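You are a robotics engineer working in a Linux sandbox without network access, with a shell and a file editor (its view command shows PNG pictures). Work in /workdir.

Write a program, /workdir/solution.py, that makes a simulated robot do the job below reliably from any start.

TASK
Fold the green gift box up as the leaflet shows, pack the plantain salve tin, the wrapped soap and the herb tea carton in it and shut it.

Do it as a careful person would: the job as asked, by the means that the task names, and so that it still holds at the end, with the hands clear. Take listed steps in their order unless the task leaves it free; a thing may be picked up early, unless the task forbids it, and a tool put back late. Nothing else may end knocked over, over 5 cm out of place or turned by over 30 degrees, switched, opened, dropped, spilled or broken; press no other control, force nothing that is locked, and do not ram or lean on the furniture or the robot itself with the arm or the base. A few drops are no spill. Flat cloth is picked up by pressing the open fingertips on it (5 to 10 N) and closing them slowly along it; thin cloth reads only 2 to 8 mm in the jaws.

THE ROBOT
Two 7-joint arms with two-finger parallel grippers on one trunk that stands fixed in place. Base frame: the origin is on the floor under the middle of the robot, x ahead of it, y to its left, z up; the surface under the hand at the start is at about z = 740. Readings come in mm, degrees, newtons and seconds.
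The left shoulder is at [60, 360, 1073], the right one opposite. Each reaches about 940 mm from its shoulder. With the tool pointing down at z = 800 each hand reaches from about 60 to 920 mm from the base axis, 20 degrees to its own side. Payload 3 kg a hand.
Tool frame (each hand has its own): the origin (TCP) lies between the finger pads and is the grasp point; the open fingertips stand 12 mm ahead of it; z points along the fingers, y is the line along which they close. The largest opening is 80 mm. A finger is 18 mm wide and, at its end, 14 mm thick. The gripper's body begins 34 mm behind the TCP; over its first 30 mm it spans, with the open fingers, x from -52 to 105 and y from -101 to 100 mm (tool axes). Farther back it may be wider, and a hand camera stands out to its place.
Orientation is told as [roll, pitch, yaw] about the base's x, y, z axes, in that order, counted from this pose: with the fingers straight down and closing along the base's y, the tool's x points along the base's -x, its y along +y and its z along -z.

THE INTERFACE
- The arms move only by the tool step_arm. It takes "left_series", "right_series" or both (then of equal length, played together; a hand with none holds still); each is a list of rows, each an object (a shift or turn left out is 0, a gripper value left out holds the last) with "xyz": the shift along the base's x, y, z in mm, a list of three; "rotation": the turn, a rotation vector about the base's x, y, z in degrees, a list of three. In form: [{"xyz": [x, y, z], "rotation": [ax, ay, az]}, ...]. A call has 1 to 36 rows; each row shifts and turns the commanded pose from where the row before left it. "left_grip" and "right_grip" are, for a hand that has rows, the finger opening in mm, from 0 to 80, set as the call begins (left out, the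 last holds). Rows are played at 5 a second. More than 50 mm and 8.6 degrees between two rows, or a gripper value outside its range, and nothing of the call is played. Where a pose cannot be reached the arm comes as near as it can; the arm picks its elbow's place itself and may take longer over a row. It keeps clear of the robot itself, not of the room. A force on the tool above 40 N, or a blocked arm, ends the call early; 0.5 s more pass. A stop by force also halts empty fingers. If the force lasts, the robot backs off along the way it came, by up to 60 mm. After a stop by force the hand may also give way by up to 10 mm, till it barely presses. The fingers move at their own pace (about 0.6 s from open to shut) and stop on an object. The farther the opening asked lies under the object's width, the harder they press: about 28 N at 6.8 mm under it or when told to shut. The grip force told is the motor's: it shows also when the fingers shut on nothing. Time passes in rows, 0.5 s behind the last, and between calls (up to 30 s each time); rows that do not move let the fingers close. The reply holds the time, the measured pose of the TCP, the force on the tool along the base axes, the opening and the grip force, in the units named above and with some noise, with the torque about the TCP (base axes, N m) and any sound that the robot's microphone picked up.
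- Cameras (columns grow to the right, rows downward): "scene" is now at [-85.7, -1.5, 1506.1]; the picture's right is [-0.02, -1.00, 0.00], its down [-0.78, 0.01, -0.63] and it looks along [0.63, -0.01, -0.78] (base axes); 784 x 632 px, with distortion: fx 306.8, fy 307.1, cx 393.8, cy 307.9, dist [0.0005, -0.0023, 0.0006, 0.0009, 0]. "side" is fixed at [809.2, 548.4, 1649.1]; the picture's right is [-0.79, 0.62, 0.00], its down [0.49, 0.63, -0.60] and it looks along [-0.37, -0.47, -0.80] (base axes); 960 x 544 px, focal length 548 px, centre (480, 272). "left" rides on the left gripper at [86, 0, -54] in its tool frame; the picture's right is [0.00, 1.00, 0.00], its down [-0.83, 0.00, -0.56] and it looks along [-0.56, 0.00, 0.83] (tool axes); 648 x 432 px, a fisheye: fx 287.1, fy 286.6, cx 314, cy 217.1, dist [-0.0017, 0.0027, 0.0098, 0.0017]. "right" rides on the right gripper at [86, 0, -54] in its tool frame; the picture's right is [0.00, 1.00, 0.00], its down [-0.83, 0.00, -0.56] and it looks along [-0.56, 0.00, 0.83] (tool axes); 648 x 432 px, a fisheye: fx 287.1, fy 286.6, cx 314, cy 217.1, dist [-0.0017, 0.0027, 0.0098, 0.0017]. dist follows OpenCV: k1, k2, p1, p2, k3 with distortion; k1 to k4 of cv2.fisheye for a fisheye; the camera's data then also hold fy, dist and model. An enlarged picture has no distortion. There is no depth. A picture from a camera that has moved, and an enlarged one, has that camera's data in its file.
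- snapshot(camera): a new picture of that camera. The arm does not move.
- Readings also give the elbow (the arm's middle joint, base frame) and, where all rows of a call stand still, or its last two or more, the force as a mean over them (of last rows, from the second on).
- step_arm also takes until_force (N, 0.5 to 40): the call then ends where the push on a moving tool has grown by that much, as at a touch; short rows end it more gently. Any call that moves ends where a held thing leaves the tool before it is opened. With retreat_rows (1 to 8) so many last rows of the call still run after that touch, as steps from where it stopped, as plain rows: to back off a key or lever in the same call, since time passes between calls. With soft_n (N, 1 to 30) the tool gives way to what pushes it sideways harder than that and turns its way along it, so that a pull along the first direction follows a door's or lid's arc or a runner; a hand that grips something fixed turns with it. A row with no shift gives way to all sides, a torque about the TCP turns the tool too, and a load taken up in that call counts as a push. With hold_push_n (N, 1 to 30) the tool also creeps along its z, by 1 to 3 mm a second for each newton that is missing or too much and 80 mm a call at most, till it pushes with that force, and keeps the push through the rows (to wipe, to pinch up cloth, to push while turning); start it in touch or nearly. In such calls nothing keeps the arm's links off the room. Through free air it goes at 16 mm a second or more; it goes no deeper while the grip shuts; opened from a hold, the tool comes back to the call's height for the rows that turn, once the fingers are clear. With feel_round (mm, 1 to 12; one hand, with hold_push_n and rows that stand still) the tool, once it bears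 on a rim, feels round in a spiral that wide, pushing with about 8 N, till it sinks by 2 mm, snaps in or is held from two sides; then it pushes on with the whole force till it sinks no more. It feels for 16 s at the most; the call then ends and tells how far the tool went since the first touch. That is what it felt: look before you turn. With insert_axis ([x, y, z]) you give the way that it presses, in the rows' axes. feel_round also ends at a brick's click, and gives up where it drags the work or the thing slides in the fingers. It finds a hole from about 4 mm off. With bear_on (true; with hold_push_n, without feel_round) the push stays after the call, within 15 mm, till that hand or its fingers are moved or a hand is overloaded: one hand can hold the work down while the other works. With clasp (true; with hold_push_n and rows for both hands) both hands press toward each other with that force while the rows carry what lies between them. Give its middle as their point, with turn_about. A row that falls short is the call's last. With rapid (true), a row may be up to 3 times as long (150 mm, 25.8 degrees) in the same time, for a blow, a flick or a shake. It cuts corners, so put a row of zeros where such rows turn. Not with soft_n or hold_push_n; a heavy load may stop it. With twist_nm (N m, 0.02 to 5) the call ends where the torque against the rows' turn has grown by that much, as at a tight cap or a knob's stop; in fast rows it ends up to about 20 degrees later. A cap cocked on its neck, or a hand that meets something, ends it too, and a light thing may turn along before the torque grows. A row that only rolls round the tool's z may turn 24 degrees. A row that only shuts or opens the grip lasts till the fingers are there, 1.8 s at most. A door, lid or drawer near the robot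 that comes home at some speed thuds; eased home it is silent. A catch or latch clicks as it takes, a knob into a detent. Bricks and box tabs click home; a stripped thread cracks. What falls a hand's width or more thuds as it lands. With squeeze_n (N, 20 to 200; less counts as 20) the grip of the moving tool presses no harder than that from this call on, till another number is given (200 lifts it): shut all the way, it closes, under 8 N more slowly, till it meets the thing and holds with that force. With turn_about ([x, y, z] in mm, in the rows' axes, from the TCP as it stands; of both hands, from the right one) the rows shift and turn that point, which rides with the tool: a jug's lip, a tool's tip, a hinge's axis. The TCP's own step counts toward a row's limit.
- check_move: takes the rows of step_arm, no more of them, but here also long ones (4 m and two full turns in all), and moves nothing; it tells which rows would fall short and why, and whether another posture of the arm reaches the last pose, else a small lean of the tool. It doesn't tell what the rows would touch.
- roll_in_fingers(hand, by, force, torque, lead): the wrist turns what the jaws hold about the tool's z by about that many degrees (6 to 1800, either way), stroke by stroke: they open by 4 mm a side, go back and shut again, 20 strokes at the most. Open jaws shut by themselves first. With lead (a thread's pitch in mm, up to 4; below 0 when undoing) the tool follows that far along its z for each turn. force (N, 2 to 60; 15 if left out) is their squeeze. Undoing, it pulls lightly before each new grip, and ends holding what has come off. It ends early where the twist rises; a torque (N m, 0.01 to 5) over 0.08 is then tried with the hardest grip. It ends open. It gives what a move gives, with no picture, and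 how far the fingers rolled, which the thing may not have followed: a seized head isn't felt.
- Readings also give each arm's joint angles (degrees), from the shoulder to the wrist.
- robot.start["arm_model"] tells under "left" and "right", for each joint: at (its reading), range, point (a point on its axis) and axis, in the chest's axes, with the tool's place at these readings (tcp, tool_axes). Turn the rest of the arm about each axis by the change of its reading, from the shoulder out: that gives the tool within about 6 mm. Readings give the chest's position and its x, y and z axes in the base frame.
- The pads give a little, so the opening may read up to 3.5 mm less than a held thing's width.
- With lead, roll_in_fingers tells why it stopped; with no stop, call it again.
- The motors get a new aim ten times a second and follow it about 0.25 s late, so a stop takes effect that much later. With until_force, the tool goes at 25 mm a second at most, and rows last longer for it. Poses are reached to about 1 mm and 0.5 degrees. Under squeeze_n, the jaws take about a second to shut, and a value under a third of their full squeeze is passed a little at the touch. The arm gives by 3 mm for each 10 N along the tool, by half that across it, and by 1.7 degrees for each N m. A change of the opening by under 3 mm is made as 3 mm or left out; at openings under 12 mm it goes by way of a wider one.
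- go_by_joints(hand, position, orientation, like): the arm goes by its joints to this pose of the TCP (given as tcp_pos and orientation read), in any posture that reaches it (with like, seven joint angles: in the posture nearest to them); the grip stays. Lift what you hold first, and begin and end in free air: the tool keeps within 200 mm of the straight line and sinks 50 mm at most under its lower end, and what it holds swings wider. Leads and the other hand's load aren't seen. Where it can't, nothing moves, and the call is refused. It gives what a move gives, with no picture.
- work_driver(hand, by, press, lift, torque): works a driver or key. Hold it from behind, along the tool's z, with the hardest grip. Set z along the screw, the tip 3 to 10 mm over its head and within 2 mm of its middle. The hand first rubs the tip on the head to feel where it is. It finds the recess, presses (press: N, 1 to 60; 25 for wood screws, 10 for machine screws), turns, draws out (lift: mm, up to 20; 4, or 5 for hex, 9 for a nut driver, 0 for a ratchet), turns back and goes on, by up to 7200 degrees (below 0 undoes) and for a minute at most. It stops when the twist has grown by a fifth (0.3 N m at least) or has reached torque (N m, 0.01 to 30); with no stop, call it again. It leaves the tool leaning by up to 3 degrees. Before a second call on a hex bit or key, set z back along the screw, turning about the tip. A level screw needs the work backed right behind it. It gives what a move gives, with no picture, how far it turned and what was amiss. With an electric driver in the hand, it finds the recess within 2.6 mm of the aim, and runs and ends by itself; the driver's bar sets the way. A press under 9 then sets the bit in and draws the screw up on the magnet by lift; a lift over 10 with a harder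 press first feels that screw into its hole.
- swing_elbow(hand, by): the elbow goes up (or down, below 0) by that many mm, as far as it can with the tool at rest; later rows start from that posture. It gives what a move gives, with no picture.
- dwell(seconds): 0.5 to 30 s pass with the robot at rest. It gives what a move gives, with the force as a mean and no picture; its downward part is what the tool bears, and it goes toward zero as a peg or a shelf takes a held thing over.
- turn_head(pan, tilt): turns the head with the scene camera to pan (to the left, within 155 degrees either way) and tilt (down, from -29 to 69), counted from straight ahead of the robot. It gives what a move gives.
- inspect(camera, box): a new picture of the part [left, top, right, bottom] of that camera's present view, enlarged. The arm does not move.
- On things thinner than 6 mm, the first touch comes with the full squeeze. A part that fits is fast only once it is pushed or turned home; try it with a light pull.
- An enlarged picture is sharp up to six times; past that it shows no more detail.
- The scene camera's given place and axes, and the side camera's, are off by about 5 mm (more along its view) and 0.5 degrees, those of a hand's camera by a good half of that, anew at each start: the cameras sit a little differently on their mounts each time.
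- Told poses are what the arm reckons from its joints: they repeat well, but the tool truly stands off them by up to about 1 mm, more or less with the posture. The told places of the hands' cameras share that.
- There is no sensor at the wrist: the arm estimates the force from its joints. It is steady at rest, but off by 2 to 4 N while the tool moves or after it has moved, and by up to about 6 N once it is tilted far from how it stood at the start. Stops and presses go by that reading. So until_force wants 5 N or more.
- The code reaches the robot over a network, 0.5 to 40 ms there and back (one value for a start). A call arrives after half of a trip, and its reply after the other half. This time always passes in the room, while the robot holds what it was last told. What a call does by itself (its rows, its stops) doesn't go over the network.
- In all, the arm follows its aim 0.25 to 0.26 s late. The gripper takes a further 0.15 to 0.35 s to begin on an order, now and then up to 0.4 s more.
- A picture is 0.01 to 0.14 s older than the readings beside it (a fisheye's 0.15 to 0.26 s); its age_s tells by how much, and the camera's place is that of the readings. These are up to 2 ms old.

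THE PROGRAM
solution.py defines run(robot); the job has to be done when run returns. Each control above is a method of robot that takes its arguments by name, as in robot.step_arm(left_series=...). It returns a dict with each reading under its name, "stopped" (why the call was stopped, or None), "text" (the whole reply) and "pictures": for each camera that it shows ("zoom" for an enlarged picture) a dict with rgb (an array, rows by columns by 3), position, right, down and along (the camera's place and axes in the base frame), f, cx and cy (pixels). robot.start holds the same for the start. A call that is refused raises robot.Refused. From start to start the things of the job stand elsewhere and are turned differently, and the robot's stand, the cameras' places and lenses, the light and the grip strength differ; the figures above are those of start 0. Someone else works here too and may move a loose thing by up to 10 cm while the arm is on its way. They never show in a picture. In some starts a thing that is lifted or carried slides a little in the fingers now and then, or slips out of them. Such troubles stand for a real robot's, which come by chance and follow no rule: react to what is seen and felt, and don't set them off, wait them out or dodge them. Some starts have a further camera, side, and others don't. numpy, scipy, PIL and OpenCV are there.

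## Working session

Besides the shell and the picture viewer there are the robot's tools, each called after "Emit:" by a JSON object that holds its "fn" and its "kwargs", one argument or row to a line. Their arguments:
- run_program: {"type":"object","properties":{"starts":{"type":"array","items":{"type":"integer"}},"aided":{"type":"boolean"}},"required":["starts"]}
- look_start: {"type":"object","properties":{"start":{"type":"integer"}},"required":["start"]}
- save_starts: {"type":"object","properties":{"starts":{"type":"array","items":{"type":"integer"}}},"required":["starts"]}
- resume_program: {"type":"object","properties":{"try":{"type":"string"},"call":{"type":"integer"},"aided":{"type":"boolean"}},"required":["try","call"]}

Start 0 reads:
time_s: 0.0
left_tcp_pos: [467.2, 216.4, 1038.1]
left_orientation: [0.0, 0.0, 0.0]
left_ft_force: [0.0, 0.0, 0.0]
left_moment: [0.0, 0.0, 0.0]
left_grip_width: 80.0
left_finger_force: 0.1
left_joint angles: [11.9, -17.8, 7.3, 142.9, 2.7, 54.8, 17.3]
left_elbow: [39.1, 354.0, 1399.0]
right_tcp_pos: [658.2, -200.7, 985.2]
right_orientation: [0.0, 0.0, 0.1]
right_ft_force: [0.0, 0.0, 0.0]
right_moment: [0.0, 0.0, 0.0]
right_grip_width: 80.0
right_finger_force: 0.0
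right_joint angles: [10.6, 17.1, 4.6, 108.9, -1.7, 54.0, 16.0]
right_elbow: [228.1, -321.9, 1350.9]
chest position: [-0.1, 0.1, 1073.0]
chest axes: [[1.0, 0.0003, 0.0], [-0.0003, 1.0, 0.0], [0.0, 0.0, 1.0]]
head pan, tilt: [-1.1, 51.0]
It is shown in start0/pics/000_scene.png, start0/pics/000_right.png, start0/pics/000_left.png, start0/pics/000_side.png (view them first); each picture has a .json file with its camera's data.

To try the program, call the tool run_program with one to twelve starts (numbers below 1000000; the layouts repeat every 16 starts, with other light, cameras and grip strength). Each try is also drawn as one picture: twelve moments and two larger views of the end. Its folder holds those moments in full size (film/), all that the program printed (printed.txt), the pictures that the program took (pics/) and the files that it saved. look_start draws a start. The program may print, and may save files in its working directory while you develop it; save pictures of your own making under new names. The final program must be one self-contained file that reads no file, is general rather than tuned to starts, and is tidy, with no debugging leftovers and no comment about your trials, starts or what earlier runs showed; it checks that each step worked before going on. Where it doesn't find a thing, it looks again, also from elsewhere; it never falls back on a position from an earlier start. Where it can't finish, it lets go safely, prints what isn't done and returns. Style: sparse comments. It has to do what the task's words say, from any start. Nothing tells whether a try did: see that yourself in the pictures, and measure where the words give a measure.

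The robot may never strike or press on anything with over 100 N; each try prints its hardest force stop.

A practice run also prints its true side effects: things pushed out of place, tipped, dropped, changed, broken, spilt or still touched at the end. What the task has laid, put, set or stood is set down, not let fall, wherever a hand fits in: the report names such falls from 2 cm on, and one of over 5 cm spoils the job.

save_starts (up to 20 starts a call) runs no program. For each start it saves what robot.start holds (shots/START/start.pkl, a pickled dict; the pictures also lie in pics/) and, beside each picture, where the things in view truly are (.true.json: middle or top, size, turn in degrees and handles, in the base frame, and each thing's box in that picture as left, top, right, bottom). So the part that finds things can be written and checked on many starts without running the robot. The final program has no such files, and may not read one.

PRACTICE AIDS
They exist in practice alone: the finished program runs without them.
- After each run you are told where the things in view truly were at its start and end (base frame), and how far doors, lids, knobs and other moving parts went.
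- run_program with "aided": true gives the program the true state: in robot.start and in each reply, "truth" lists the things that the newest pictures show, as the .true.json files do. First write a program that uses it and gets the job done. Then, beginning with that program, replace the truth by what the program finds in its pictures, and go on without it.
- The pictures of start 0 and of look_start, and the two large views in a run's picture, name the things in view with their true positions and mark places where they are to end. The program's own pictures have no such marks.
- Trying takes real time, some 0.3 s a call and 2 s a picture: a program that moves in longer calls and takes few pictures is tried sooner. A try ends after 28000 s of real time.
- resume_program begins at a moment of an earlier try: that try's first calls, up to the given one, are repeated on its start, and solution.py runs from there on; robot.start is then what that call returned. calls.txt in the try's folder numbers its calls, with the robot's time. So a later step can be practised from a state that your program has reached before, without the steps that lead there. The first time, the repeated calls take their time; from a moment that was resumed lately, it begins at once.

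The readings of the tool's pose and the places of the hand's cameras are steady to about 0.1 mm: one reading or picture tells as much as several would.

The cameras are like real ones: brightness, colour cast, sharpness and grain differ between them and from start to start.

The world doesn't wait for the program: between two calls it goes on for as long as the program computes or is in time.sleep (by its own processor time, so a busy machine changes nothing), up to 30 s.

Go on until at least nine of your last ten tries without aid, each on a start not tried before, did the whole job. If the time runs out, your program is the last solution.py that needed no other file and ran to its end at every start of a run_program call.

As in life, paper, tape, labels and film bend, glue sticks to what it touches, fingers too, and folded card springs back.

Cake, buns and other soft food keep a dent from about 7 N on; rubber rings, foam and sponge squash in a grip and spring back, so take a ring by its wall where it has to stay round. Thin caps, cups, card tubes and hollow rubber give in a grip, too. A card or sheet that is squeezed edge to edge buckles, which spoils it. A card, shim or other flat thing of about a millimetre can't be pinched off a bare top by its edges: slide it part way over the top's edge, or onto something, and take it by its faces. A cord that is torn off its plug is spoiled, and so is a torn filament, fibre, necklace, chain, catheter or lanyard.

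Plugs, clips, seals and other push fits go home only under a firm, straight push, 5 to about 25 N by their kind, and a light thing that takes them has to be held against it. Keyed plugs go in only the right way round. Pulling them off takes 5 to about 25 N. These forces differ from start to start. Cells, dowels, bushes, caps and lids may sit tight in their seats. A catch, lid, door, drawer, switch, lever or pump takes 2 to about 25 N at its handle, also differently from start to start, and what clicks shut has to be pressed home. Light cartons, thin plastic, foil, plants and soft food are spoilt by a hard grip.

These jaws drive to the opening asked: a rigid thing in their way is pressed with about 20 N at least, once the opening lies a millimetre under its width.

```bash
cd /workdir; ls -laR . | head -60; cat start0/pics/*.json | head -150; nproc; free -g; python3 -c "import cv2, numpy, scipy; print(cv2.__version__, numpy.__version__, scipy.__version__)"
```

```text
.:
total 16
drwxr-xr-x  4 agent agent 4096 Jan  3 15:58 .
drwxr-xr-x 22 root  root  4096 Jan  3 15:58 ..
drwxr-xr-x  2 agent agent 4096 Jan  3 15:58 pics
drwxr-xr-x  3 agent agent 4096 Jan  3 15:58 start0

./pics:
total 8
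drwxr-xr-x 2 agent agent 4096 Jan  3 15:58 .
drwxr-xr-x 4 agent agent 4096 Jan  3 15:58 ..

./start0:
total 12
drwxr-xr-x 3 agent agent 4096 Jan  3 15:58 .
drwxr-xr-x 4 agent agent 4096 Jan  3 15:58 ..
drwxr-xr-x 2 agent agent 4096 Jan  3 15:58 pics

./start0/pics:
total 2196
drwxr-xr-x 2 agent agent   4096 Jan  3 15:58 .
drwxr-xr-x 3 agent agent   4096 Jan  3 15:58 ..
-rw-r--r-- 1 agent agent    267 Jan  1  1970 000_left.json
-rw-r--r-- 1 agent agent 355208 Jan  1  1970 000_left.png
-rw-r--r-- 1 agent agent    270 Jan  1  1970 000_right.json
-rw-r--r-- 1 agent agent 383420 Jan  1  1970 000_right.png
-rw-r--r-- 1 agent agent    273 Jan  1  1970 000_scene.json
-rw-r--r-- 1 agent agent 672399 Jan  1  1970 000_scene.png
-rw-r--r-- 1 agent agent    192 Jan  1  1970 000_side.json
-rw-r--r-- 1 agent agent 804295 Jan  1  1970 000_side.png
{"position": [382.1, 215.0, 1092.9], "right": [-0.0003, 1.0, 0.0004], "down": [0.8274, -0.0, 0.5616], "along": [0.5616, 0.0006, -0.8274], "f": 287.1, "cx": 314.0, "cy": 217.1, "fy": 286.6, "dist": [-0.0017, 0.0027, 0.0098, 0.0017], "model": "fisheye", "age_s": 0.224}{"position": [572.4, -200.2, 1039.7], "right": [-0.0007, 1.0, 0.0008], "down": [0.8268, 0.0002, 0.5624], "along": [0.5624, 0.0011, -0.8269], "f": 287.1, "cx": 314.0, "cy": 217.1, "fy": 286.6, "dist": [-0.0017, 0.0027, 0.0098, 0.0017], "model": "fisheye", "age_s": 0.184}{"position": [-85.7, -1.5, 1506.1], "right": [-0.0192, -0.9998, 0.0], "down": [-0.777, 0.0149, -0.6294], "along": [0.6293, -0.0121, -0.7771], "f": 306.8, "cx": 393.8, "cy": 307.9, "fy": 307.1, "dist": [0.0005, -0.0023, 0.0006, 0.0009, 0], "model": "radial", "age_s": 0.097}{"position": [809.2, 548.4, 1649.1], "right": [-0.7856, 0.6188, 0.0], "down": [0.495, 0.6284, -0.6001], "along": [-0.3713, -0.4714, -0.8], "f": 548.3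, "cx": 480.0, "cy": 272.0, "age_s": 0.073}2
               total        used        free      shared  buff/cache   available
Mem:               3           0           3           0           0           3
Swap:              0           0           0
4.12.0 2.3.5 1.16.1
```

View /workdir/start0/pics/000_scene.png

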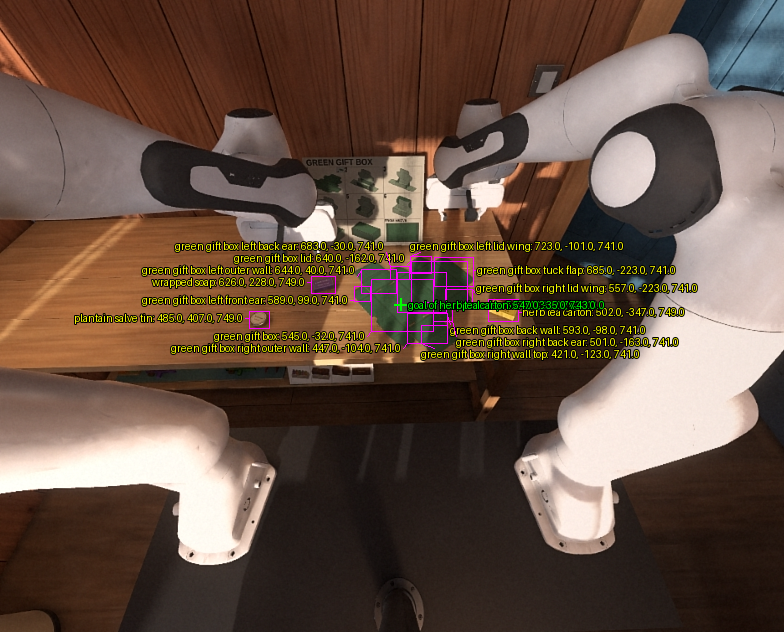

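View /workdir/start0/pics/000_right.png

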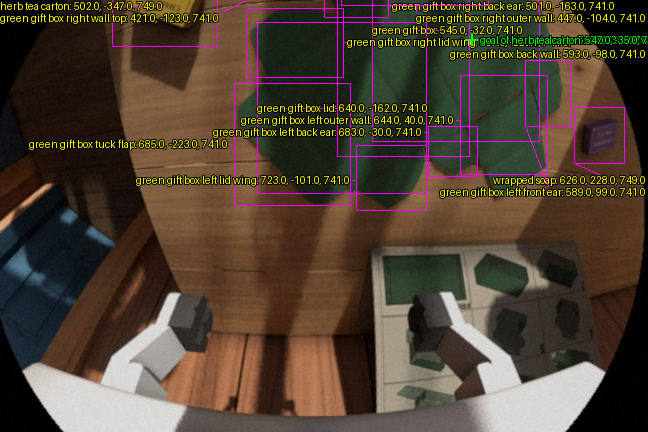

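View /workdir/start0/pics/000_left.png

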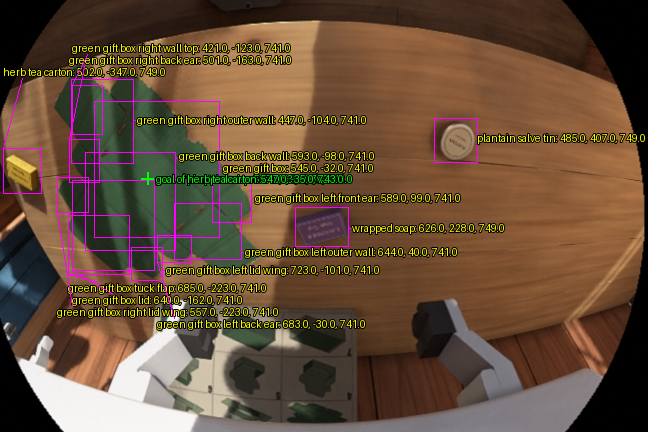

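View /workdir/start0/pics/000_side.png

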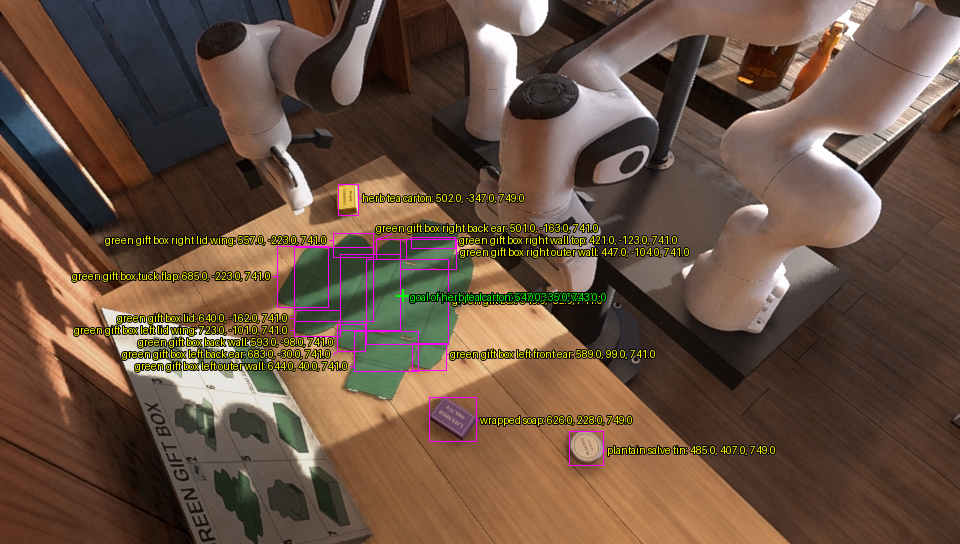

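Emit:
{"fn": "save_starts", "kwargs": {
  "starts": [0,1,2,3,4,5,6,7,8,9,10,11,12,13,14,15]
}}

```text
shots/0: start.pkl, pics/000_scene.true.json, pics/000_right.true.json, pics/000_left.true.json, pics/000_side.true.json
shots/1: start.pkl, pics/000_scene.true.json, pics/000_right.true.json, pics/000_left.true.json, pics/000_side.true.json
shots/2: start.pkl, pics/000_scene.true.json, pics/000_right.true.json, pics/000_left.true.json, pics/000_side.true.json
shots/3: start.pkl, pics/000_scene.true.json, pics/000_right.true.json, pics/000_left.true.json, pics/000_side.true.json
shots/4: start.pkl, pics/000_scene.true.json, pics/000_right.true.json, pics/000_left.true.json, pics/000_side.true.json
shots/5: start.pkl, pics/000_scene.true.json, pics/000_right.true.json, pics/000_left.true.json, pics/000_side.true.json
shots/6: start.pkl, pics/000_scene.true.json, pics/000_right.true.json, pics/000_left.true.json, pics/000_side.true.json
shots/7: start.pkl, pics/000_scene.true.json, pics/000_right.true.json, pics/000_left.true.json, pics/000_side.true.json
shots/8: start.pkl, pics/000_scene.true.json, pics/000_right.true.json, pics/000_left.true.json, pics/000_side.true.json
shots/9: start.pkl, pics/000_scene.true.json, pics/000_right.true.json, pics/000_left.true.json, pics/000_side.true.json
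shots/10: start.pkl, pics/000_scene.true.json, pics/000_right.true.json, pics/000_left.true.json, pics/000_side.true.json
shots/11: start.pkl, pics/000_scene.true.json, pics/000_right.true.json, pics/000_left.true.json, pics/000_side.true.json
shots/12: start.pkl, pics/000_scene.true.json, pics/000_right.true.json, pics/000_left.true.json, pics/000_side.true.json
shots/13: start.pkl, pics/000_scene.true.json, pics/000_right.true.json, pics/000_left.true.json, pics/000_side.true.json
shots/14: start.pkl, pics/000_scene.true.json, pics/000_right.true.json, pics/000_left.true.json, pics/000_side.true.json
shots/15: start.pkl, pics/000_scene.true.json, pics/000_right.true.json, pics/000_left.true.json, pics/000_side.true.json
```

```bash
cd /workdir; ls -R shots | head -40; cat shots/0/pics/*scene.true.json
```

```text
shots:
0
1
10
11
12
13
14
15
2
3
4
5
6
7
8
9

shots/0:
pics
start.pkl

shots/0/pics:
000_left.json
000_left.png
000_left.true.json
000_right.json
000_right.png
000_right.true.json
000_scene.json
000_scene.png
000_scene.true.json
000_side.json
000_side.png
000_side.true.json

shots/1:
pics
start.pkl

{"time_s": 0.0, "things": [{"name": "green gift box", "centre": [545.0, -32.0, 741.0], "size": [186.0, 105.0, 3.0], "yaw": -144.0, "tilt": 0, "foot_top_z": [740.0, 743.0], "box": [371, 279, 433, 331]}, {"name": "plantain salve tin", "centre": [485.0, 407.0, 749.0], "size": [53.0, 53.0, 18.0], "yaw": -113.0, "tilt": 0, "foot_top_z": [740.0, 758.0], "box": [249, 311, 269, 328]}, {"name": "green gift box inside", "top": [547.0, -35.0, 743.0], "size": [142.0, 78.0], "yaw": -144.0}, {"name": "wrapped soap", "centre": [626.0, 228.0, 749.0], "size": [70.0, 44.0, 18.0], "yaw": -72.0, "tilt": 0, "foot_top_z": [740.0, 758.0], "box": [311, 276, 335, 293]}, {"name": "herb tea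 carton", "centre": [502.0, -347.0, 749.0], "size": [76.0, 42.0, 19.0], "yaw": -119.0, "tilt": 0, "foot_top_z": [740.0, 759.0], "box": [488, 299, 518, 321]}, {"name": "green gift box tuck flap", "centre": [685.0, -223.0, 741.0], "handles": [[695.0, -236.0, 741.0]], "moves": "turns", "axis": [-0.81, -0.59, 0.0], "pivot": [670.0, -202.0, 741.0], "now": -0.0, "shut_open": [90.0, 0.0], "box": [434, 257, 473, 286]}, {"name": "green gift box lid", "centre": [640.0, -162.0, 741.0], "moves": "turns", "axis": [-0.81, -0.59, 0.0], "pivot": [610.0, -120.0, 741.0], "now": -0.0, "shut_open": [90.0, 0.0], "box": [411, 261, 467, 302]}, {"name": "green gift box right lid wing", "centre": [557.0, -223.0, 741.0], "handles": [[548.0, -243.0, 741.0]], "moves": "turns", "axis": [-0.59, 0.81, 0.0], "pivot": [573.0, -209.0, 741.0], "now": 0.0, "shut_open": [90.0, 0.0], "box": [445, 289, 472, 305]}, {"name": "green gift box left lid wing", "centre": [723.0, -101.0, 741.0], "handles": [[745.0, -98.0, 741.0]], "moves": "turns", "axis": [0.59, -0.81, 0.0], "pivot": [705.0, -112.0, 741.0], "now": 0.0, "shut_open": [90.0, 0.0], "box": [410, 256, 431, 273]}, {"name": "green gift box back wall", "centre": [593.0, -98.0, 741.0], "moves": "turns", "axis": [-0.81, -0.59, 0.0], "pivot": [576.0, -74.0, 741.0], "now": -0.0, "shut_open": [90.0, 0.0], "box": [397, 272, 446, 312]}, {"name": "green gift box right back ear", "centre": [501.0, -163.0, 741.0], "handles": [[485.0, -170.0, 741.0]], "moves": "turns", "axis": [-0.59, 0.81, 0.0], "pivot": [521.0, -151.0, 741.0], "now": 0.0, "shut_open": [90.0, 0.0], "box": [433, 304, 452, 321]}, {"name": "green gift box left back ear", "centre": [683.0, -30.0, 741.0], "handles": [[695.0, -16.0, 741.0]], "moves": "turns", "axis": [0.59, -0.81, 0.0], "pivot": [666.0, -45.0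, 741.0], "now": 0.0, "shut_open": [90.0, 0.0], "box": [390, 266, 409, 279]}, {"name": "green gift box right outer wall", "centre": [447.0, -104.0, 741.0], "moves": "turns", "axis": [-0.59, 0.81, 0.0], "pivot": [470.0, -87.0, 741.0], "now": -0.0, "shut_open": [90.0, 0.0], "box": [407, 313, 447, 343]}, {"name": "green gift box left front ear", "centre": [589.0, 99.0, 741.0], "handles": [[606.0, 106.0, 741.0]], "moves": "turns", "axis": [0.59, -0.81, 0.0], "pivot": [569.0, 87.0, 741.0], "now": -0.0, "shut_open": [90.0, 0.0], "box": [354, 286, 370, 301]}, {"name": "green gift box left outer wall", "centre": [644.0, 40.0, 741.0], "moves": "turns", "axis": [0.59, -0.81, 0.0], "pivot": [620.0, 23.0, 741.0], "now": -0.0, "shut_open": [90.0, 0.0], "box": [361, 269, 396, 293]}, {"name": "green gift box right wall top", "centre": [421.0, -123.0, 741.0], "moves": "turns", "axis": [-0.59, 0.81, 0.0], "pivot": [424.0, -121.0, 741.0], "now": 0.0, "shut_open": [90.0, 0.0], "box": [421, 325, 447, 343]}]}
```

```bash
cd /workdir; cat > summ.py <<'E'
import json,glob,pickle
import numpy as np
for s in range(16):
    th={}
    for f in glob.glob(f'shots/{s}/pics/*.true.json'):
        for t in json.load(open(f))['things']:
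            th[t['name']]=t
    st=pickle.load(open(f'shots/{s}/start.pkl','rb'))
    print('---',s, st['left_tcp_pos'], st['right_tcp_pos'], st['chest position'], st['head pan, tilt'], list(st['pictures']))
    for n,t in th.items():
        if 'moves' not in t:
            print('  ',n,t.get('centre',t.get('top')),t['size'],t['yaw'],t.get('foot_top_z'))
st=pickle.load(open(f'shots/0/start.pkl','rb'))
for k,v in st.items():
    if k!='pictures': print(k,':',v)
print({k:(v if k!='rgb' else v.shape) for k,v in st['pictures']['left'].items()})
E
python3 summ.py
```

```text
--- 0 [467.2, 216.4, 1038.1] [658.2, -200.7, 985.2] [-0.1, 0.1, 1073.0] [-1.1, 51.0] ['scene', 'right', 'left', 'side']
   green gift box [545.0, -32.0, 741.0] [186.0, 105.0, 3.0] -144.0 [740.0, 743.0]
   plantain salve tin [485.0, 407.0, 749.0] [53.0, 53.0, 18.0] -113.0 [740.0, 758.0]
   green gift box inside [547.0, -35.0, 743.0] [142.0, 78.0] -144.0 None
   wrapped soap [626.0, 228.0, 749.0] [70.0, 44.0, 18.0] -72.0 [740.0, 758.0]
   herb tea carton [502.0, -347.0, 749.0] [76.0, 42.0, 19.0] -119.0 [740.0, 759.0]
--- 1 [634.6, 224.2, 995.4] [630.6, -230.1, 992.1] [-0.1, 0.1, 1073.1] [-1.1, 47.1] ['scene', 'right', 'left', 'side']
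   green gift box [547.0, 6.0, 741.0] [186.0, 105.0, 3.0] -105.0 [740.0, 743.0]
   plantain salve tin [741.0, 162.0, 749.0] [53.0, 53.0, 18.0] -49.0 [740.0, 758.0]
   green gift box inside [551.0, 4.0, 743.0] [142.0, 78.0] -105.0 None
   wrapped soap [513.0, 235.0, 749.0] [70.0, 44.0, 18.0] -78.0 [740.0, 758.0]
   herb tea carton [658.0, -290.0, 749.0] [76.0, 42.0, 19.0] 67.0 [740.0, 759.0]
--- 2 [555.4, 350.3, 1076.0] [647.2, -166.7, 975.5] [0.1, 0.0, 1073.1] [4.3, 49.6] ['scene', 'right', 'left', 'side']
   green gift box [501.0, 62.0, 741.0] [186.0, 105.0, 3.0] -70.0 [740.0, 743.0]
   plantain salve tin [428.0, 348.0, 749.0] [53.0, 53.0, 18.0] 88.0 [740.0, 758.0]
   green gift box inside [505.0, 63.0, 743.0] [142.0, 78.0] -70.0 None
   wrapped soap [782.0, 353.0, 749.0] [70.0, 44.0, 18.0] -129.0 [740.0, 758.0]
   herb tea carton [710.0, -170.0, 749.0] [76.0, 42.0, 19.0] 58.0 [740.0, 759.0]
   gift box leaflet [889.0, 34.0, 873.0] [420.0, 193.0, 265.0] -92.0 [740.0, 1005.0]
--- 3 [508.3, 262.6, 1007.8] [598.9, -191.4, 1029.3] [0.0, 0.1, 1072.9] [-3.9, 48.0] ['scene', 'right', 'left', 'side']
   green gift box [644.0, 37.0, 741.0] [186.0, 105.0, 3.0] 161.0 [740.0, 743.0]
   plantain salve tin [717.0, 247.0, 749.0] [53.0, 53.0, 18.0] -151.0 [740.0, 758.0]
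   green gift box inside [643.0, 34.0, 743.0] [142.0, 78.0] 161.0 None
   wrapped soap [510.0, 221.0, 749.0] [70.0, 44.0, 18.0] 127.0 [740.0, 758.0]
   herb tea carton [749.0, -297.0, 749.0] [76.0, 42.0, 19.0] 168.0 [740.0, 759.0]
--- 4 [541.7, 134.4, 1032.8] [567.2, -318.1, 979.0] [0.1, 0.1, 1072.9] [-5.6, 49.7] ['scene', 'right', 'left', 'side']
   green gift box [523.0, -91.0, 741.0] [186.0, 105.0, 3.0] 156.0 [740.0, 743.0]
   plantain salve tin [463.0, 211.0, 749.0] [53.0, 53.0, 18.0] -179.0 [740.0, 758.0]
   green gift box inside [522.0, -94.0, 743.0] [142.0, 78.0] 156.0 None
   wrapped soap [519.0, 110.0, 749.0] [70.0, 44.0, 18.0] 121.0 [740.0, 758.0]
   herb tea carton [640.0, -494.0, 749.0] [76.0, 42.0, 19.0] -4.0 [740.0, 759.0]
--- 5 [603.8, 282.2, 1021.6] [597.4, -209.5, 991.1] [0.2, -0.2, 1073.0] [11.2, 54.4] ['scene', 'right', 'left', 'side']
   green gift box [497.0, 36.0, 741.0] [186.0, 105.0, 3.0] -107.0 [740.0, 743.0]
   plantain salve tin [661.0, 233.0, 749.0] [53.0, 53.0, 18.0] 105.0 [740.0, 758.0]
   green gift box inside [501.0, 35.0, 743.0] [142.0, 78.0] -107.0 None
   wrapped soap [765.0, 247.0, 749.0] [70.0, 44.0, 18.0] -108.0 [740.0, 758.0]
   herb tea carton [661.0, -198.0, 749.0] [76.0, 42.0, 19.0] 42.0 [740.0, 759.0]
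--- 6 [616.6, 191.4, 1029.7] [567.4, -374.6, 977.0] [0.1, -0.1, 1073.0] [-6.5, 48.9] ['scene', 'right', 'left', 'side']
   green gift box [555.0, -118.0, 741.0] [186.0, 105.0, 3.0] -67.0 [740.0, 743.0]
   plantain salve tin [521.0, 139.0, 749.0] [53.0, 53.0, 18.0] -34.0 [740.0, 758.0]
   green gift box inside [559.0, -116.0, 743.0] [142.0, 78.0] -67.0 None
   wrapped soap [707.0, 159.0, 749.0] [70.0, 44.0, 18.0] 163.0 [740.0, 758.0]
   herb tea carton [736.0, -338.0, 749.0] [76.0, 42.0, 19.0] 9.0 [740.0, 759.0]
--- 7 [614.4, 273.1, 1041.7] [534.4, -221.5, 997.7] [0.0, 0.1, 1073.1] [-2.5, 43.1] ['scene', 'right', 'left', 'side']
   green gift box [684.0, -72.0, 741.0] [186.0, 105.0, 3.0] 135.0 [740.0, 743.0]
   plantain salve tin [877.0, 261.0, 749.0] [53.0, 53.0, 18.0] -72.0 [740.0, 758.0]
   green gift box inside [681.0, -75.0, 743.0] [142.0, 78.0] 135.0 None
   wrapped soap [666.0, 176.0, 749.0] [70.0, 44.0, 18.0] -130.0 [740.0, 758.0]
   herb tea carton [653.0, -355.0, 749.0] [76.0, 42.0, 19.0] -120.0 [740.0, 759.0]
--- 8 [541.7, 316.7, 1028.2] [599.3, -219.5, 1044.4] [-0.1, 0.0, 1073.1] [8.1, 52.0] ['scene', 'right', 'left', 'side']
   green gift box [576.0, -23.0, 741.0] [186.0, 105.0, 3.0] -99.0 [740.0, 743.0]
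   plantain salve tin [526.0, 216.0, 749.0] [53.0, 53.0, 18.0] -160.0 [740.0, 758.0]
   green gift box inside [580.0, -24.0, 743.0] [142.0, 78.0] -99.0 None
   wrapped soap [716.0, 296.0, 749.0] [70.0, 44.0, 18.0] -158.0 [740.0, 758.0]
   herb tea carton [737.0, -326.0, 749.0] [76.0, 42.0, 19.0] 3.0 [740.0, 759.0]
--- 9 [478.8, 364.8, 975.0] [565.7, -93.7, 985.9] [0.0, -0.1, 1073.1] [9.4, 50.4] ['scene', 'right', 'left', 'side']
   green gift box [599.0, 170.0, 741.0] [186.0, 105.0, 3.0] -137.0 [740.0, 743.0]
   plantain salve tin [524.0, 409.0, 749.0] [53.0, 53.0, 18.0] -115.0 [740.0, 758.0]
   green gift box inside [601.0, 167.0, 743.0] [142.0, 78.0] -137.0 None
   wrapped soap [744.0, 420.0, 749.0] [70.0, 44.0, 18.0] 59.0 [740.0, 758.0]
   herb tea carton [588.0, -175.0, 749.0] [76.0, 42.0, 19.0] -167.0 [740.0, 759.0]
--- 10 [538.7, 386.9, 980.1] [558.3, -151.4, 1053.9] [-0.1, 0.0, 1073.0] [4.4, 50.6] ['scene', 'right', 'left', 'side']
   green gift box [617.0, 93.0, 741.0] [186.0, 105.0, 3.0] 173.0 [740.0, 743.0]
   plantain salve tin [423.0, 277.0, 749.0] [53.0, 53.0, 18.0] -139.0 [740.0, 758.0]
   green gift box inside [617.0, 89.0, 743.0] [142.0, 78.0] 173.0 None
   wrapped soap [447.0, 419.0, 749.0] [70.0, 44.0, 18.0] -166.0 [740.0, 758.0]
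   herb tea carton [547.0, -271.0, 749.0] [76.0, 42.0, 19.0] -131.0 [740.0, 759.0]
--- 11 [592.4, 136.2, 1015.3] [522.7, -319.8, 1031.6] [0.2, -0.0, 1073.1] [-7.5, 52.9] ['scene', 'right', 'left', 'side']
   green gift box [458.0, -167.0, 741.0] [186.0, 105.0, 3.0] 46.0 [740.0, 743.0]
   plantain salve tin [545.0, 318.0, 749.0] [53.0, 53.0, 18.0] 81.0 [740.0, 758.0]
   green gift box inside [455.0, -164.0, 743.0] [142.0, 78.0] 46.0 None
   wrapped soap [504.0, 183.0, 749.0] [70.0, 44.0, 18.0] -126.0 [740.0, 758.0]
   herb tea carton [500.0, -400.0, 749.0] [76.0, 42.0, 19.0] 24.0 [740.0, 759.0]
--- 12 [600.1, 303.6, 1000.7] [638.6, -222.5, 1071.4] [0.1, -0.1, 1073.2] [-4.5, 48.4] ['scene', 'right', 'left', 'side']
   green gift box [707.0, -9.0, 741.0] [186.0, 105.0, 3.0] 63.0 [740.0, 743.0]
   plantain salve tin [510.0, 262.0, 749.0] [53.0, 53.0, 18.0] -156.0 [740.0, 758.0]
   green gift box inside [703.0, -7.0, 743.0] [142.0, 78.0] 63.0 None
   wrapped soap [648.0, 229.0, 749.0] [70.0, 44.0, 18.0] -41.0 [740.0, 758.0]
   herb tea carton [570.0, -288.0, 749.0] [76.0, 42.0, 19.0] 111.0 [740.0, 759.0]
--- 13 [549.3, 199.0, 1008.8] [571.0, -270.8, 976.9] [0.1, 0.0, 1073.0] [0.1, 51.2] ['scene', 'right', 'left', 'side']
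   green gift box [505.0, -92.0, 741.0] [186.0, 105.0, 3.0] -52.0 [740.0, 743.0]
   plantain salve tin [573.0, 215.0, 749.0] [53.0, 53.0, 18.0] 123.0 [740.0, 758.0]
   green gift box inside [508.0, -90.0, 743.0] [142.0, 78.0] -52.0 None
   wrapped soap [699.0, 197.0, 749.0] [70.0, 44.0, 18.0] -63.0 [740.0, 758.0]
   herb tea carton [424.0, -301.0, 749.0] [76.0, 42.0, 19.0] 173.0 [740.0, 759.0]
   gift box leaflet [830.0, -240.0, 873.0] [420.0, 193.0, 265.0] -108.0 [740.0, 1005.0]
--- 14 [596.4, 161.4, 1066.3] [546.7, -268.7, 1013.5] [0.0, 0.1, 1073.0] [-9.3, 61.7] ['scene', 'right', 'left', 'side']
   green gift box [547.0, -97.0, 741.0] [186.0, 105.0, 3.0] -109.0 [740.0, 743.0]
   plantain salve tin [524.0, 192.0, 749.0] [53.0, 53.0, 18.0] 2.0 [740.0, 758.0]
   green gift box inside [551.0, -98.0, 743.0] [142.0, 78.0] -109.0 None
   wrapped soap [680.0, 127.0, 749.0] [70.0, 44.0, 18.0] 22.0 [740.0, 758.0]
   herb tea carton [584.0, -406.0, 749.0] [76.0, 42.0, 19.0] 92.0 [740.0, 759.0]
--- 15 [498.0, 217.3, 1052.9] [495.2, -165.2, 1007.3] [-0.1, -0.1, 1073.0] [-2.9, 46.5] ['scene', 'right', 'left', 'side']
   green gift box [611.0, -10.0, 741.0] [186.0, 105.0, 3.0] -89.0 [740.0, 743.0]
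   plantain salve tin [721.0, 208.0, 749.0] [53.0, 53.0, 18.0] -94.0 [740.0, 758.0]
   green gift box inside [615.0, -10.0, 743.0] [142.0, 78.0] -89.0 None
   wrapped soap [591.0, 286.0, 749.0] [70.0, 44.0, 18.0] 25.0 [740.0, 758.0]
   herb tea carton [736.0, -393.0, 749.0] [76.0, 42.0, 19.0] -177.0 [740.0, 759.0]
stopped : None
text : time_s: 0.0
left_tcp_pos: [467.2, 216.4, 1038.1]
left_orientation: [0.0, 0.0, 0.0]
left_ft_force: [0.0, 0.0, 0.0]
left_moment: [0.0, 0.0, 0.0]
left_grip_width: 80.0
left_finger_force: 0.1
left_joint angles: [11.9, -17.8, 7.3, 142.9, 2.7, 54.8, 17.3]
left_elbow: [39.1, 354.0, 1399.0]
right_tcp_pos: [658.2, -200.7, 985.2]
right_orientation: [0.0, 0.0, 0.1]
right_ft_force: [0.0, 0.0, 0.0]
right_moment: [0.0, 0.0, 0.0]
right_grip_width: 80.0
right_finger_force: 0.0
right_joint angles: [10.6, 17.1, 4.6, 108.9, -1.7, 54.0, 16.0]
right_elbow: [228.1, -321.9, 1350.9]
chest position: [-0.1, 0.1, 1073.0]
chest axes: [[1.0, 0.0003, 0.0], [-0.0003, 1.0, 0.0], [0.0, 0.0, 1.0]]
head pan, tilt: [-1.1, 51.0]
time_s : 0.0
left_tcp_pos : [467.2, 216.4, 1038.1]
left_orientation : [0.0, 0.0, 0.0]
left_ft_force : [0.0, 0.0, 0.0]
left_moment : [0.0, 0.0, 0.0]
left_grip_width : 80.0
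left_finger_force : 0.1
left_joint angles : [11.9, -17.8, 7.3, 142.9, 2.7, 54.8, 17.3]
left_elbow : [39.1, 354.0, 1399.0]
right_tcp_pos : [658.2, -200.7, 985.2]
right_orientation : [0.0, 0.0, 0.1]
right_ft_force : [0.0, 0.0, 0.0]
right_moment : [0.0, 0.0, 0.0]
right_grip_width : 80.0
right_finger_force : 0.0
right_joint angles : [10.6, 17.1, 4.6, 108.9, -1.7, 54.0, 16.0]
right_elbow : [228.1, -321.9, 1350.9]
chest position : [-0.1, 0.1, 1073.0]
chest axes : [[1.0, 0.0003, 0.0], [-0.0003, 1.0, 0.0], [0.0, 0.0, 1.0]]
head pan, tilt : [-1.1, 51.0]
arm_model : {'left': {'at': [11.95, -17.83, 7.26, 142.91, 2.71, 54.83, 17.33], 'range': [[-164.0, 164.0], [-99.0, 99.0], [-164.0, 164.0], [6.0, 174.0], [-164.0, 164.0], [-33.0, 179.0], [-209.0, 119.0]], 'point': [[60.0, 360.0, 0.0], [60.0, 360.0, 0.0], [-34.7, 380.0, 300.8], [39.4, 353.7, 325.9], [383.2, 242.5, 172.0], [383.2, 242.5, 172.0], [467.2, 216.3, 65.0]], 'axis': [[0.0, 0.0, -1.0], [0.207, 0.9783, 0.0], [0.2996, -0.0634, -0.952], [0.3231, 0.9456, 0.0387], [-0.7804, 0.2431, 0.5761], [0.2974, 0.9548, 0.0], [0.0001, 0.0, 1.0]], 'slides': [False, False, False, False, False, False, False], 'tcp': [467.2, 216.3, -35.0], 'tool_axes': [[-1.0, -0.0005, 0.0001], [-0.0005, 1.0, 0.0], [-0.0001, 0.0, -1.0]]}, 'right': {'at': [10.62, 17.13, 4.59, 108.86, -1.67, 54.01, 15.95], 'range': [[-164.0, 164.0], [-99.0, 99.0], [-164.0, 164.0], [6.0, 174.0], [-164.0, 164.0], [-33.0, 179.0], [-209.0, 119.0]], 'point': [[60.0, -360.0, 0.0], [60.0, -360.0, 0.0], [151.5, -342.8, 302.0], [227.5, -321.9, 277.7], [573.6, -225.2, 119.2], [573.6, -225.2, 119.2], [658.3, -200.9, 12.2]], 'axis': [[0.0, 0.0, 1.0], [-0.1843, 0.9829, 0.0], [0.2896, 0.0543, 0.9556], [-0.2589, 0.9656, 0.0236], [0.7784, 0.2231, -0.5869], [-0.2755, 0.9613, 0.0001], [0.0008, 0.0003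, -1.0]], 'slides': [False, False, False, False, False, False, False], 'tcp': [658.4, -200.9, -87.8], 'tool_axes': [[-1.0, -0.0007, -0.0008], [-0.0007, 1.0, 0.0003], [0.0008, 0.0003, -1.0]]}}
{'position': array([ 382.1,  215. , 1092.9]), 'right': array([-3.e-04,  1.e+00,  4.e-04]), 'down': array([ 0.8274, -0.    ,  0.5616]), 'along': array([ 5.616e-01,  6.000e-04, -8.274e-01]), 'f': 287.1, 'cx': 314.0, 'cy': 217.1, 'fy': 286.6, 'dist': array([-0.0017,  0.0027,  0.0098,  0.0017]), 'model': 'fisheye', 'age_s': 0.224, 'rgb': (432, 648, 3)}
```

```bash
cd /workdir; cat > mont.py <<'E'
import sys
from PIL import Image
out=sys.argv[1]; cols=int(sys.argv[2]); w=int(sys.argv[3]); fs=sys.argv[4:]
ims=[Image.open(f).convert('RGB') for f in fs]
ims=[i.resize((w,int(i.height*w/i.width)),Image.LANCZOS) for i in ims]
h=max(i.height for i in ims)
rows=(len(ims)+cols-1)//cols
M=Image.new('RGB',(cols*w,rows*h))
for k,i in enumerate(ims): M.paste(i,((k%cols)*w,(k//cols)*h))
M.save(out)
E
mkdir -p v; python3 - <<'E'
from PIL import Image
M=Image.new('RGB',(4*500,4*330))
for s in range(16):
    i=Image.open(f'/workdir/shots/{s}/pics/000_scene.png').crop((170,130,620,427)).resize((500,330),Image.LANCZOS)
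    M.paste(i,((s%4)*500,(s//4)*330))
M.save('/workdir/v/all.png')
E
```

```text
(no output)
```

View /workdir/v/all.png

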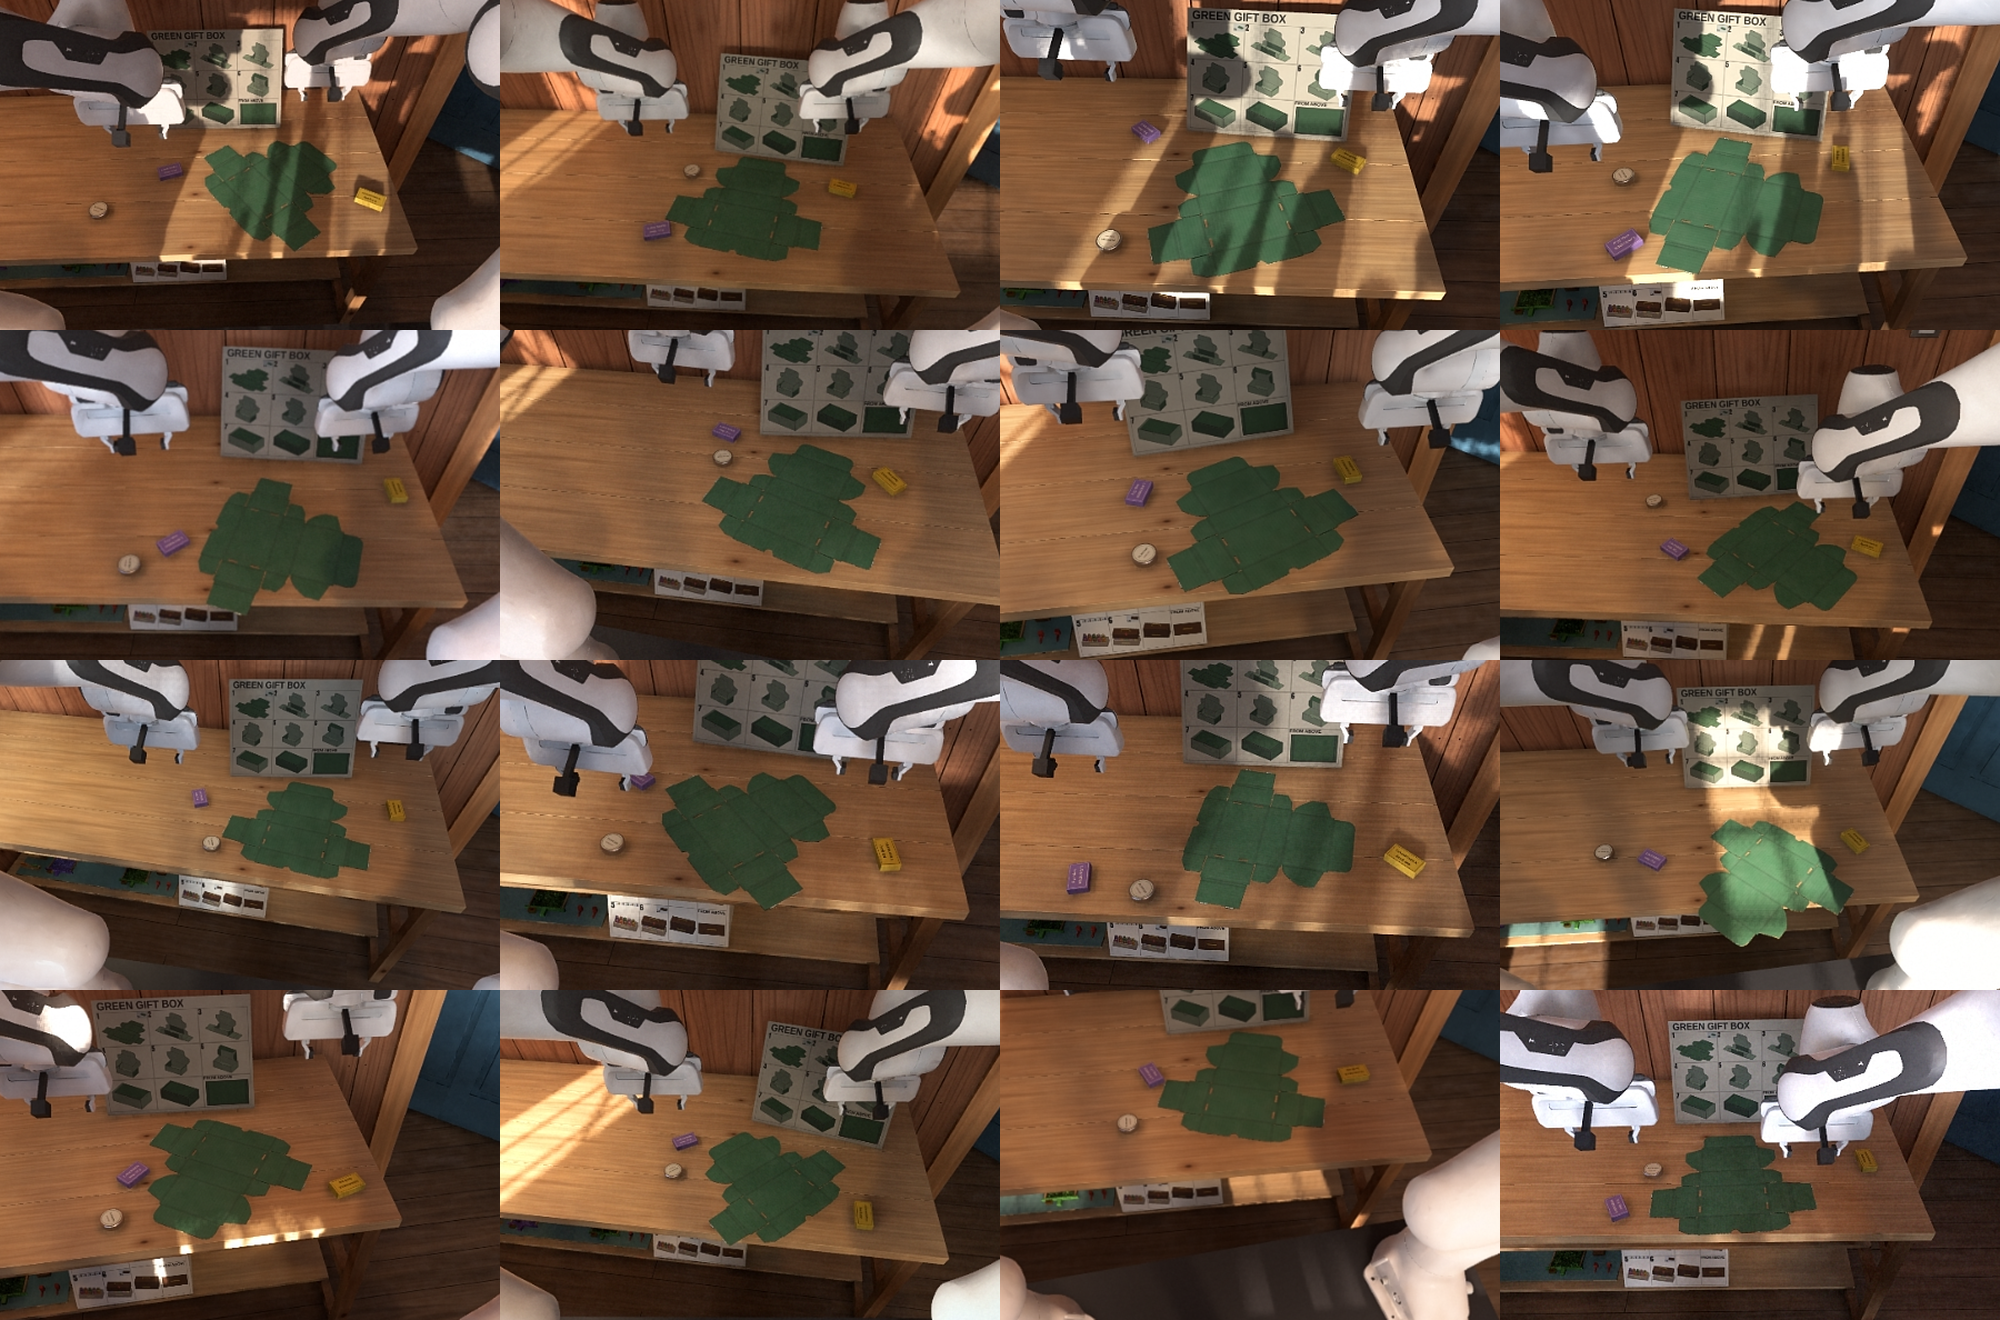

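```bash
cd /workdir; cat > solution.py <<'E'
import numpy as np, json
def run(robot):
    print(json.dumps(robot.start.get('truth'),indent=0)[:100])
    r=robot.step_arm(left_series=[{"xyz":[-5,30,5]}]*8,right_series=[{"xyz":[-5,-30,5]}]*8)
    print(r['text'], list(r['pictures']))
    r=robot.turn_head(pan=0,tilt=35)
    r=robot.snapshot(camera='scene')
    r=robot.inspect(camera='scene',box=[310,230,480,370])
    print(r['text'],{k:(v if k!='rgb' else v.shape) for k,v in r['pictures']['zoom'].items()})
    r=robot.inspect(camera='scene',box=[290,350,500,490])
    r=robot.inspect(camera='side',box=[240,170,560,440])
    print(json.dumps(r.get('truth')))
E
```

```text
(no output)
```

Emit:
{"fn": "run_program", "kwargs": {
  "starts": [15],
  "aided": true
}}

```text
start 15: the program ran to its end; ended at 4 s after 6 calls; force stops 0; side effects: none; picture: runs/002_start15/film.png
truly, at the start (base frame, mm): green gift box middle [611.0, -10.0, 741.0], turned -89.0 degrees; plantain salve tin middle [721.0, 208.0, 749.0], turned -94.0 degrees; green gift box inside top [615.0, -10.0, 743.0], turned -89.0 degrees; wrapped soap middle [591.0, 286.0, 749.0], turned 25.0 degrees; herb tea carton middle [736.0, -393.0, 749.0], turned -177.0 degrees; green gift box right front ear middle [534.0, -125.0, 741.0], turned to -0.0 degrees (shut 90.0, open 0.0); green gift box right wall top middle [614.0, -164.0, 741.0], turned to 0.0 degrees (shut 90.0, open 0.0); green gift box right outer wall middle [613.0, -132.0, 741.0], turned to -0.0 degrees (shut 90.0, open 0.0); green gift box right inner wall middle [615.0, -195.0, 741.0], turned to 0.0 degrees (shut 90.0, open 0.0); green gift box front wall middle [530.0, -12.0, 741.0], turned to -0.0 degrees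 (shut 90.0, open 0.0); green gift box left inner wall middle [607.0, 175.0, 741.0], turned to 0.0 degrees (shut 90.0, open 0.0); green gift box left front ear middle [529.0, 101.0, 741.0], turned to -0.0 degrees (shut 90.0, open 0.0); green gift box right back ear middle [693.0, -122.0, 741.0], turned to 0.0 degrees (shut 90.0, open 0.0); green gift box left wall top middle [608.0, 143.0, 741.0], turned to 0.0 degrees (shut 90.0, open 0.0); green gift box left outer wall middle [608.0, 112.0, 741.0], turned to -0.0 degrees (shut 90.0, open 0.0); green gift box back wall middle [692.0, -9.0, 741.0], turned to -0.0 degrees (shut 90.0, open 0.0)
truly, at the end (base frame, mm): green gift box middle [611.0, -10.0, 741.0], turned -89.0 degrees; plantain salve tin middle [721.0, 208.0, 749.0], turned -94.0 degrees; green gift box inside top [615.0, -10.0, 743.0], turned -89.0 degrees; wrapped soap middle [591.0, 286.0, 749.0], turned 25.0 degrees; herb tea carton middle [736.0, -393.0, 749.0], turned -177.0 degrees; green gift box right inner wall middle [615.0, -195.0, 741.0], turned to 0.0 degrees (shut 90.0, open 0.0); green gift box right wall top middle [614.0, -164.0, 741.0], turned to 0.0 degrees (shut 90.0, open 0.0); green gift box right front ear middle [534.0, -125.0, 741.0], turned to -0.0 degrees (shut 90.0, open 0.0); green gift box right outer wall middle [613.0, -132.0, 741.0], turned to -0.0 degrees (shut 90.0, open 0.0)
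truly, parts that move: green gift box right front ear turns from 90 (shut) to 0 (open) degrees: -0 at the start, -0 to -0 on the way, -0 at the end; green gift box right wall top turns from 90 (shut) to 0 (open) degrees: 0 at the start, 0 to 0 on the way, 0 at the end; green gift box right outer wall turns from 90 (shut) to 0 (open) degrees: -0 at the start, -0 to -0 on the way, -0 at the end; green gift box right inner wall turns from 90 (shut) to 0 (open) degrees: 0 at the start, 0 to 0 on the way, 0 at the end; green gift box front wall turns from 90 (shut) to 0 (open) degrees: -0 at the start, -0 to -0 on the way, -0 at the end; green gift box left inner wall turns from 90 (shut) to 0 (open) degrees: 0 at the start, 0 to 0 on the way, 0 at the end; green gift box left front ear turns from 90 (shut) to 0 (open) degrees: -0 at the start, -0 to -0 on the way, -0 at the end; green gift box right back ear turns from 90 (shut) to 0 (open) degrees: 0 at the start, 0 to 0 on the way, 0 at the end
 -25.7, -11.9, 141.0, -5.7, 64.3, -9.0]
left_elbow: [-5.1, 375.9, 1393.0]
right_tcp_pos: [454.7, -405.4, 1047.0]
right_orientation: [0.1, 0.0, 0.0]
right_ft_force: [0.3, 2.1, -0.9]
right_moment: [-0.17, -0.02, -0.21]
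right_grip_width: 79.9
right_finger_force: 0.0
right_joint angles: [4.9, -25.2, -11.1, 147.8, -5.5, 57.1, -2.2]
right_elbow: [0.1, -381.1, 1392.8]
left joints allow a turn about the tool's z of: [250.0, -140.0]
right joints allow a turn about the tool's z of: [130.0, -250.0]
chest position: [-0.1, -0.1, 1073.0]
chest axes: [[1.0, 0.0, 0.0], [0.0, 1.0, 0.0], [0.0, 0.0, 1.0]]
head pan, tilt: [-2.9, 46.5] []
4.54 times; it has an f, cx and cy of its own {'position': array([-7.3100e+01,  1.0000e-01,  1.5296e+03]), 'right': array([ 0.001, -1.   ,  0.   ]), 'down': array([-5.748e-01, -6.000e-04, -8.183e-01]), 'along': array([ 8.183e-01,  8.000e-04, -5.748e-01]), 'f': 1620.9, 'cx': 386.8, 'cy': 354.0, 'age_s': 0.064, 'rgb': (636, 784, 3)}
[{"name": "green gift box", "centre": [611.0, -10.0, 741.0], "size": [186.0, 105.0, 3.0], "yaw": -89.0, "tilt": 0, "foot_top_z": [740.0, 743.0]}, {"name": "plantain salve tin", "centre": [721.0, 208.0, 749.0], "size": [53.0, 53.0, 18.0], "yaw": -94.0, "tilt": 0, "foot_top_z": [740.0, 758.0]}, {"name": "green gift box inside", "top": [615.0, -10.0, 743.0], "size": [142.0, 78.0], "yaw": -89.0}, {"name": "wrapped soap", "centre": [591.0, 286.0, 749.0], "size": [70.0, 44.0, 18.0], "yaw": 25.0, "tilt": 0, "foot_top_z": [740.0, 758.0]}, {"name": "herb tea carton", "centre": [736.0, -393.0, 749.0], "size": [76.0, 42.0, 19.0], "yaw": -177.0, "tilt": 0, "foot_top_z": [740.0, 759.0]}, {"name": "green gift box right inner wall", "centre": [615.0, -195.0, 741.0], "handles": [[615.0, -216.0, 741.0]], "moves": "turns", "axis": [-1.0, -0.02, 0.0], "pivot": [614.0, -167.0, 741.0], "now": 0.0, "shut_open": [90.0, 0.0]}, {"name": "green gift box right wall top", "centre": [614.0, -164.0, 741.0], "moves": "turns", "axis": [-1.0, -0.02, 0.0], "pivot": [614.0, -161.0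, 741.0], "now": 0.0, "shut_open": [90.0, 0.0]}, {"name": "green gift box right front ear", "centre": [534.0, -125.0, 741.0], "handles": [[538.0, -142.0, 741.0]], "moves": "turns", "axis": [-1.0, -0.02, 0.0], "pivot": [531.0, -102.0, 741.0], "now": -0.0, "shut_open": [90.0, 0.0]}, {"name": "green gift box right outer wall", "centre": [613.0, -132.0, 741.0], "moves": "turns", "axis": [-1.0, -0.02, 0.0], "pivot": [613.0, -104.0, 741.0], "now": -0.0, "shut_open": [90.0, 0.0]}]
```

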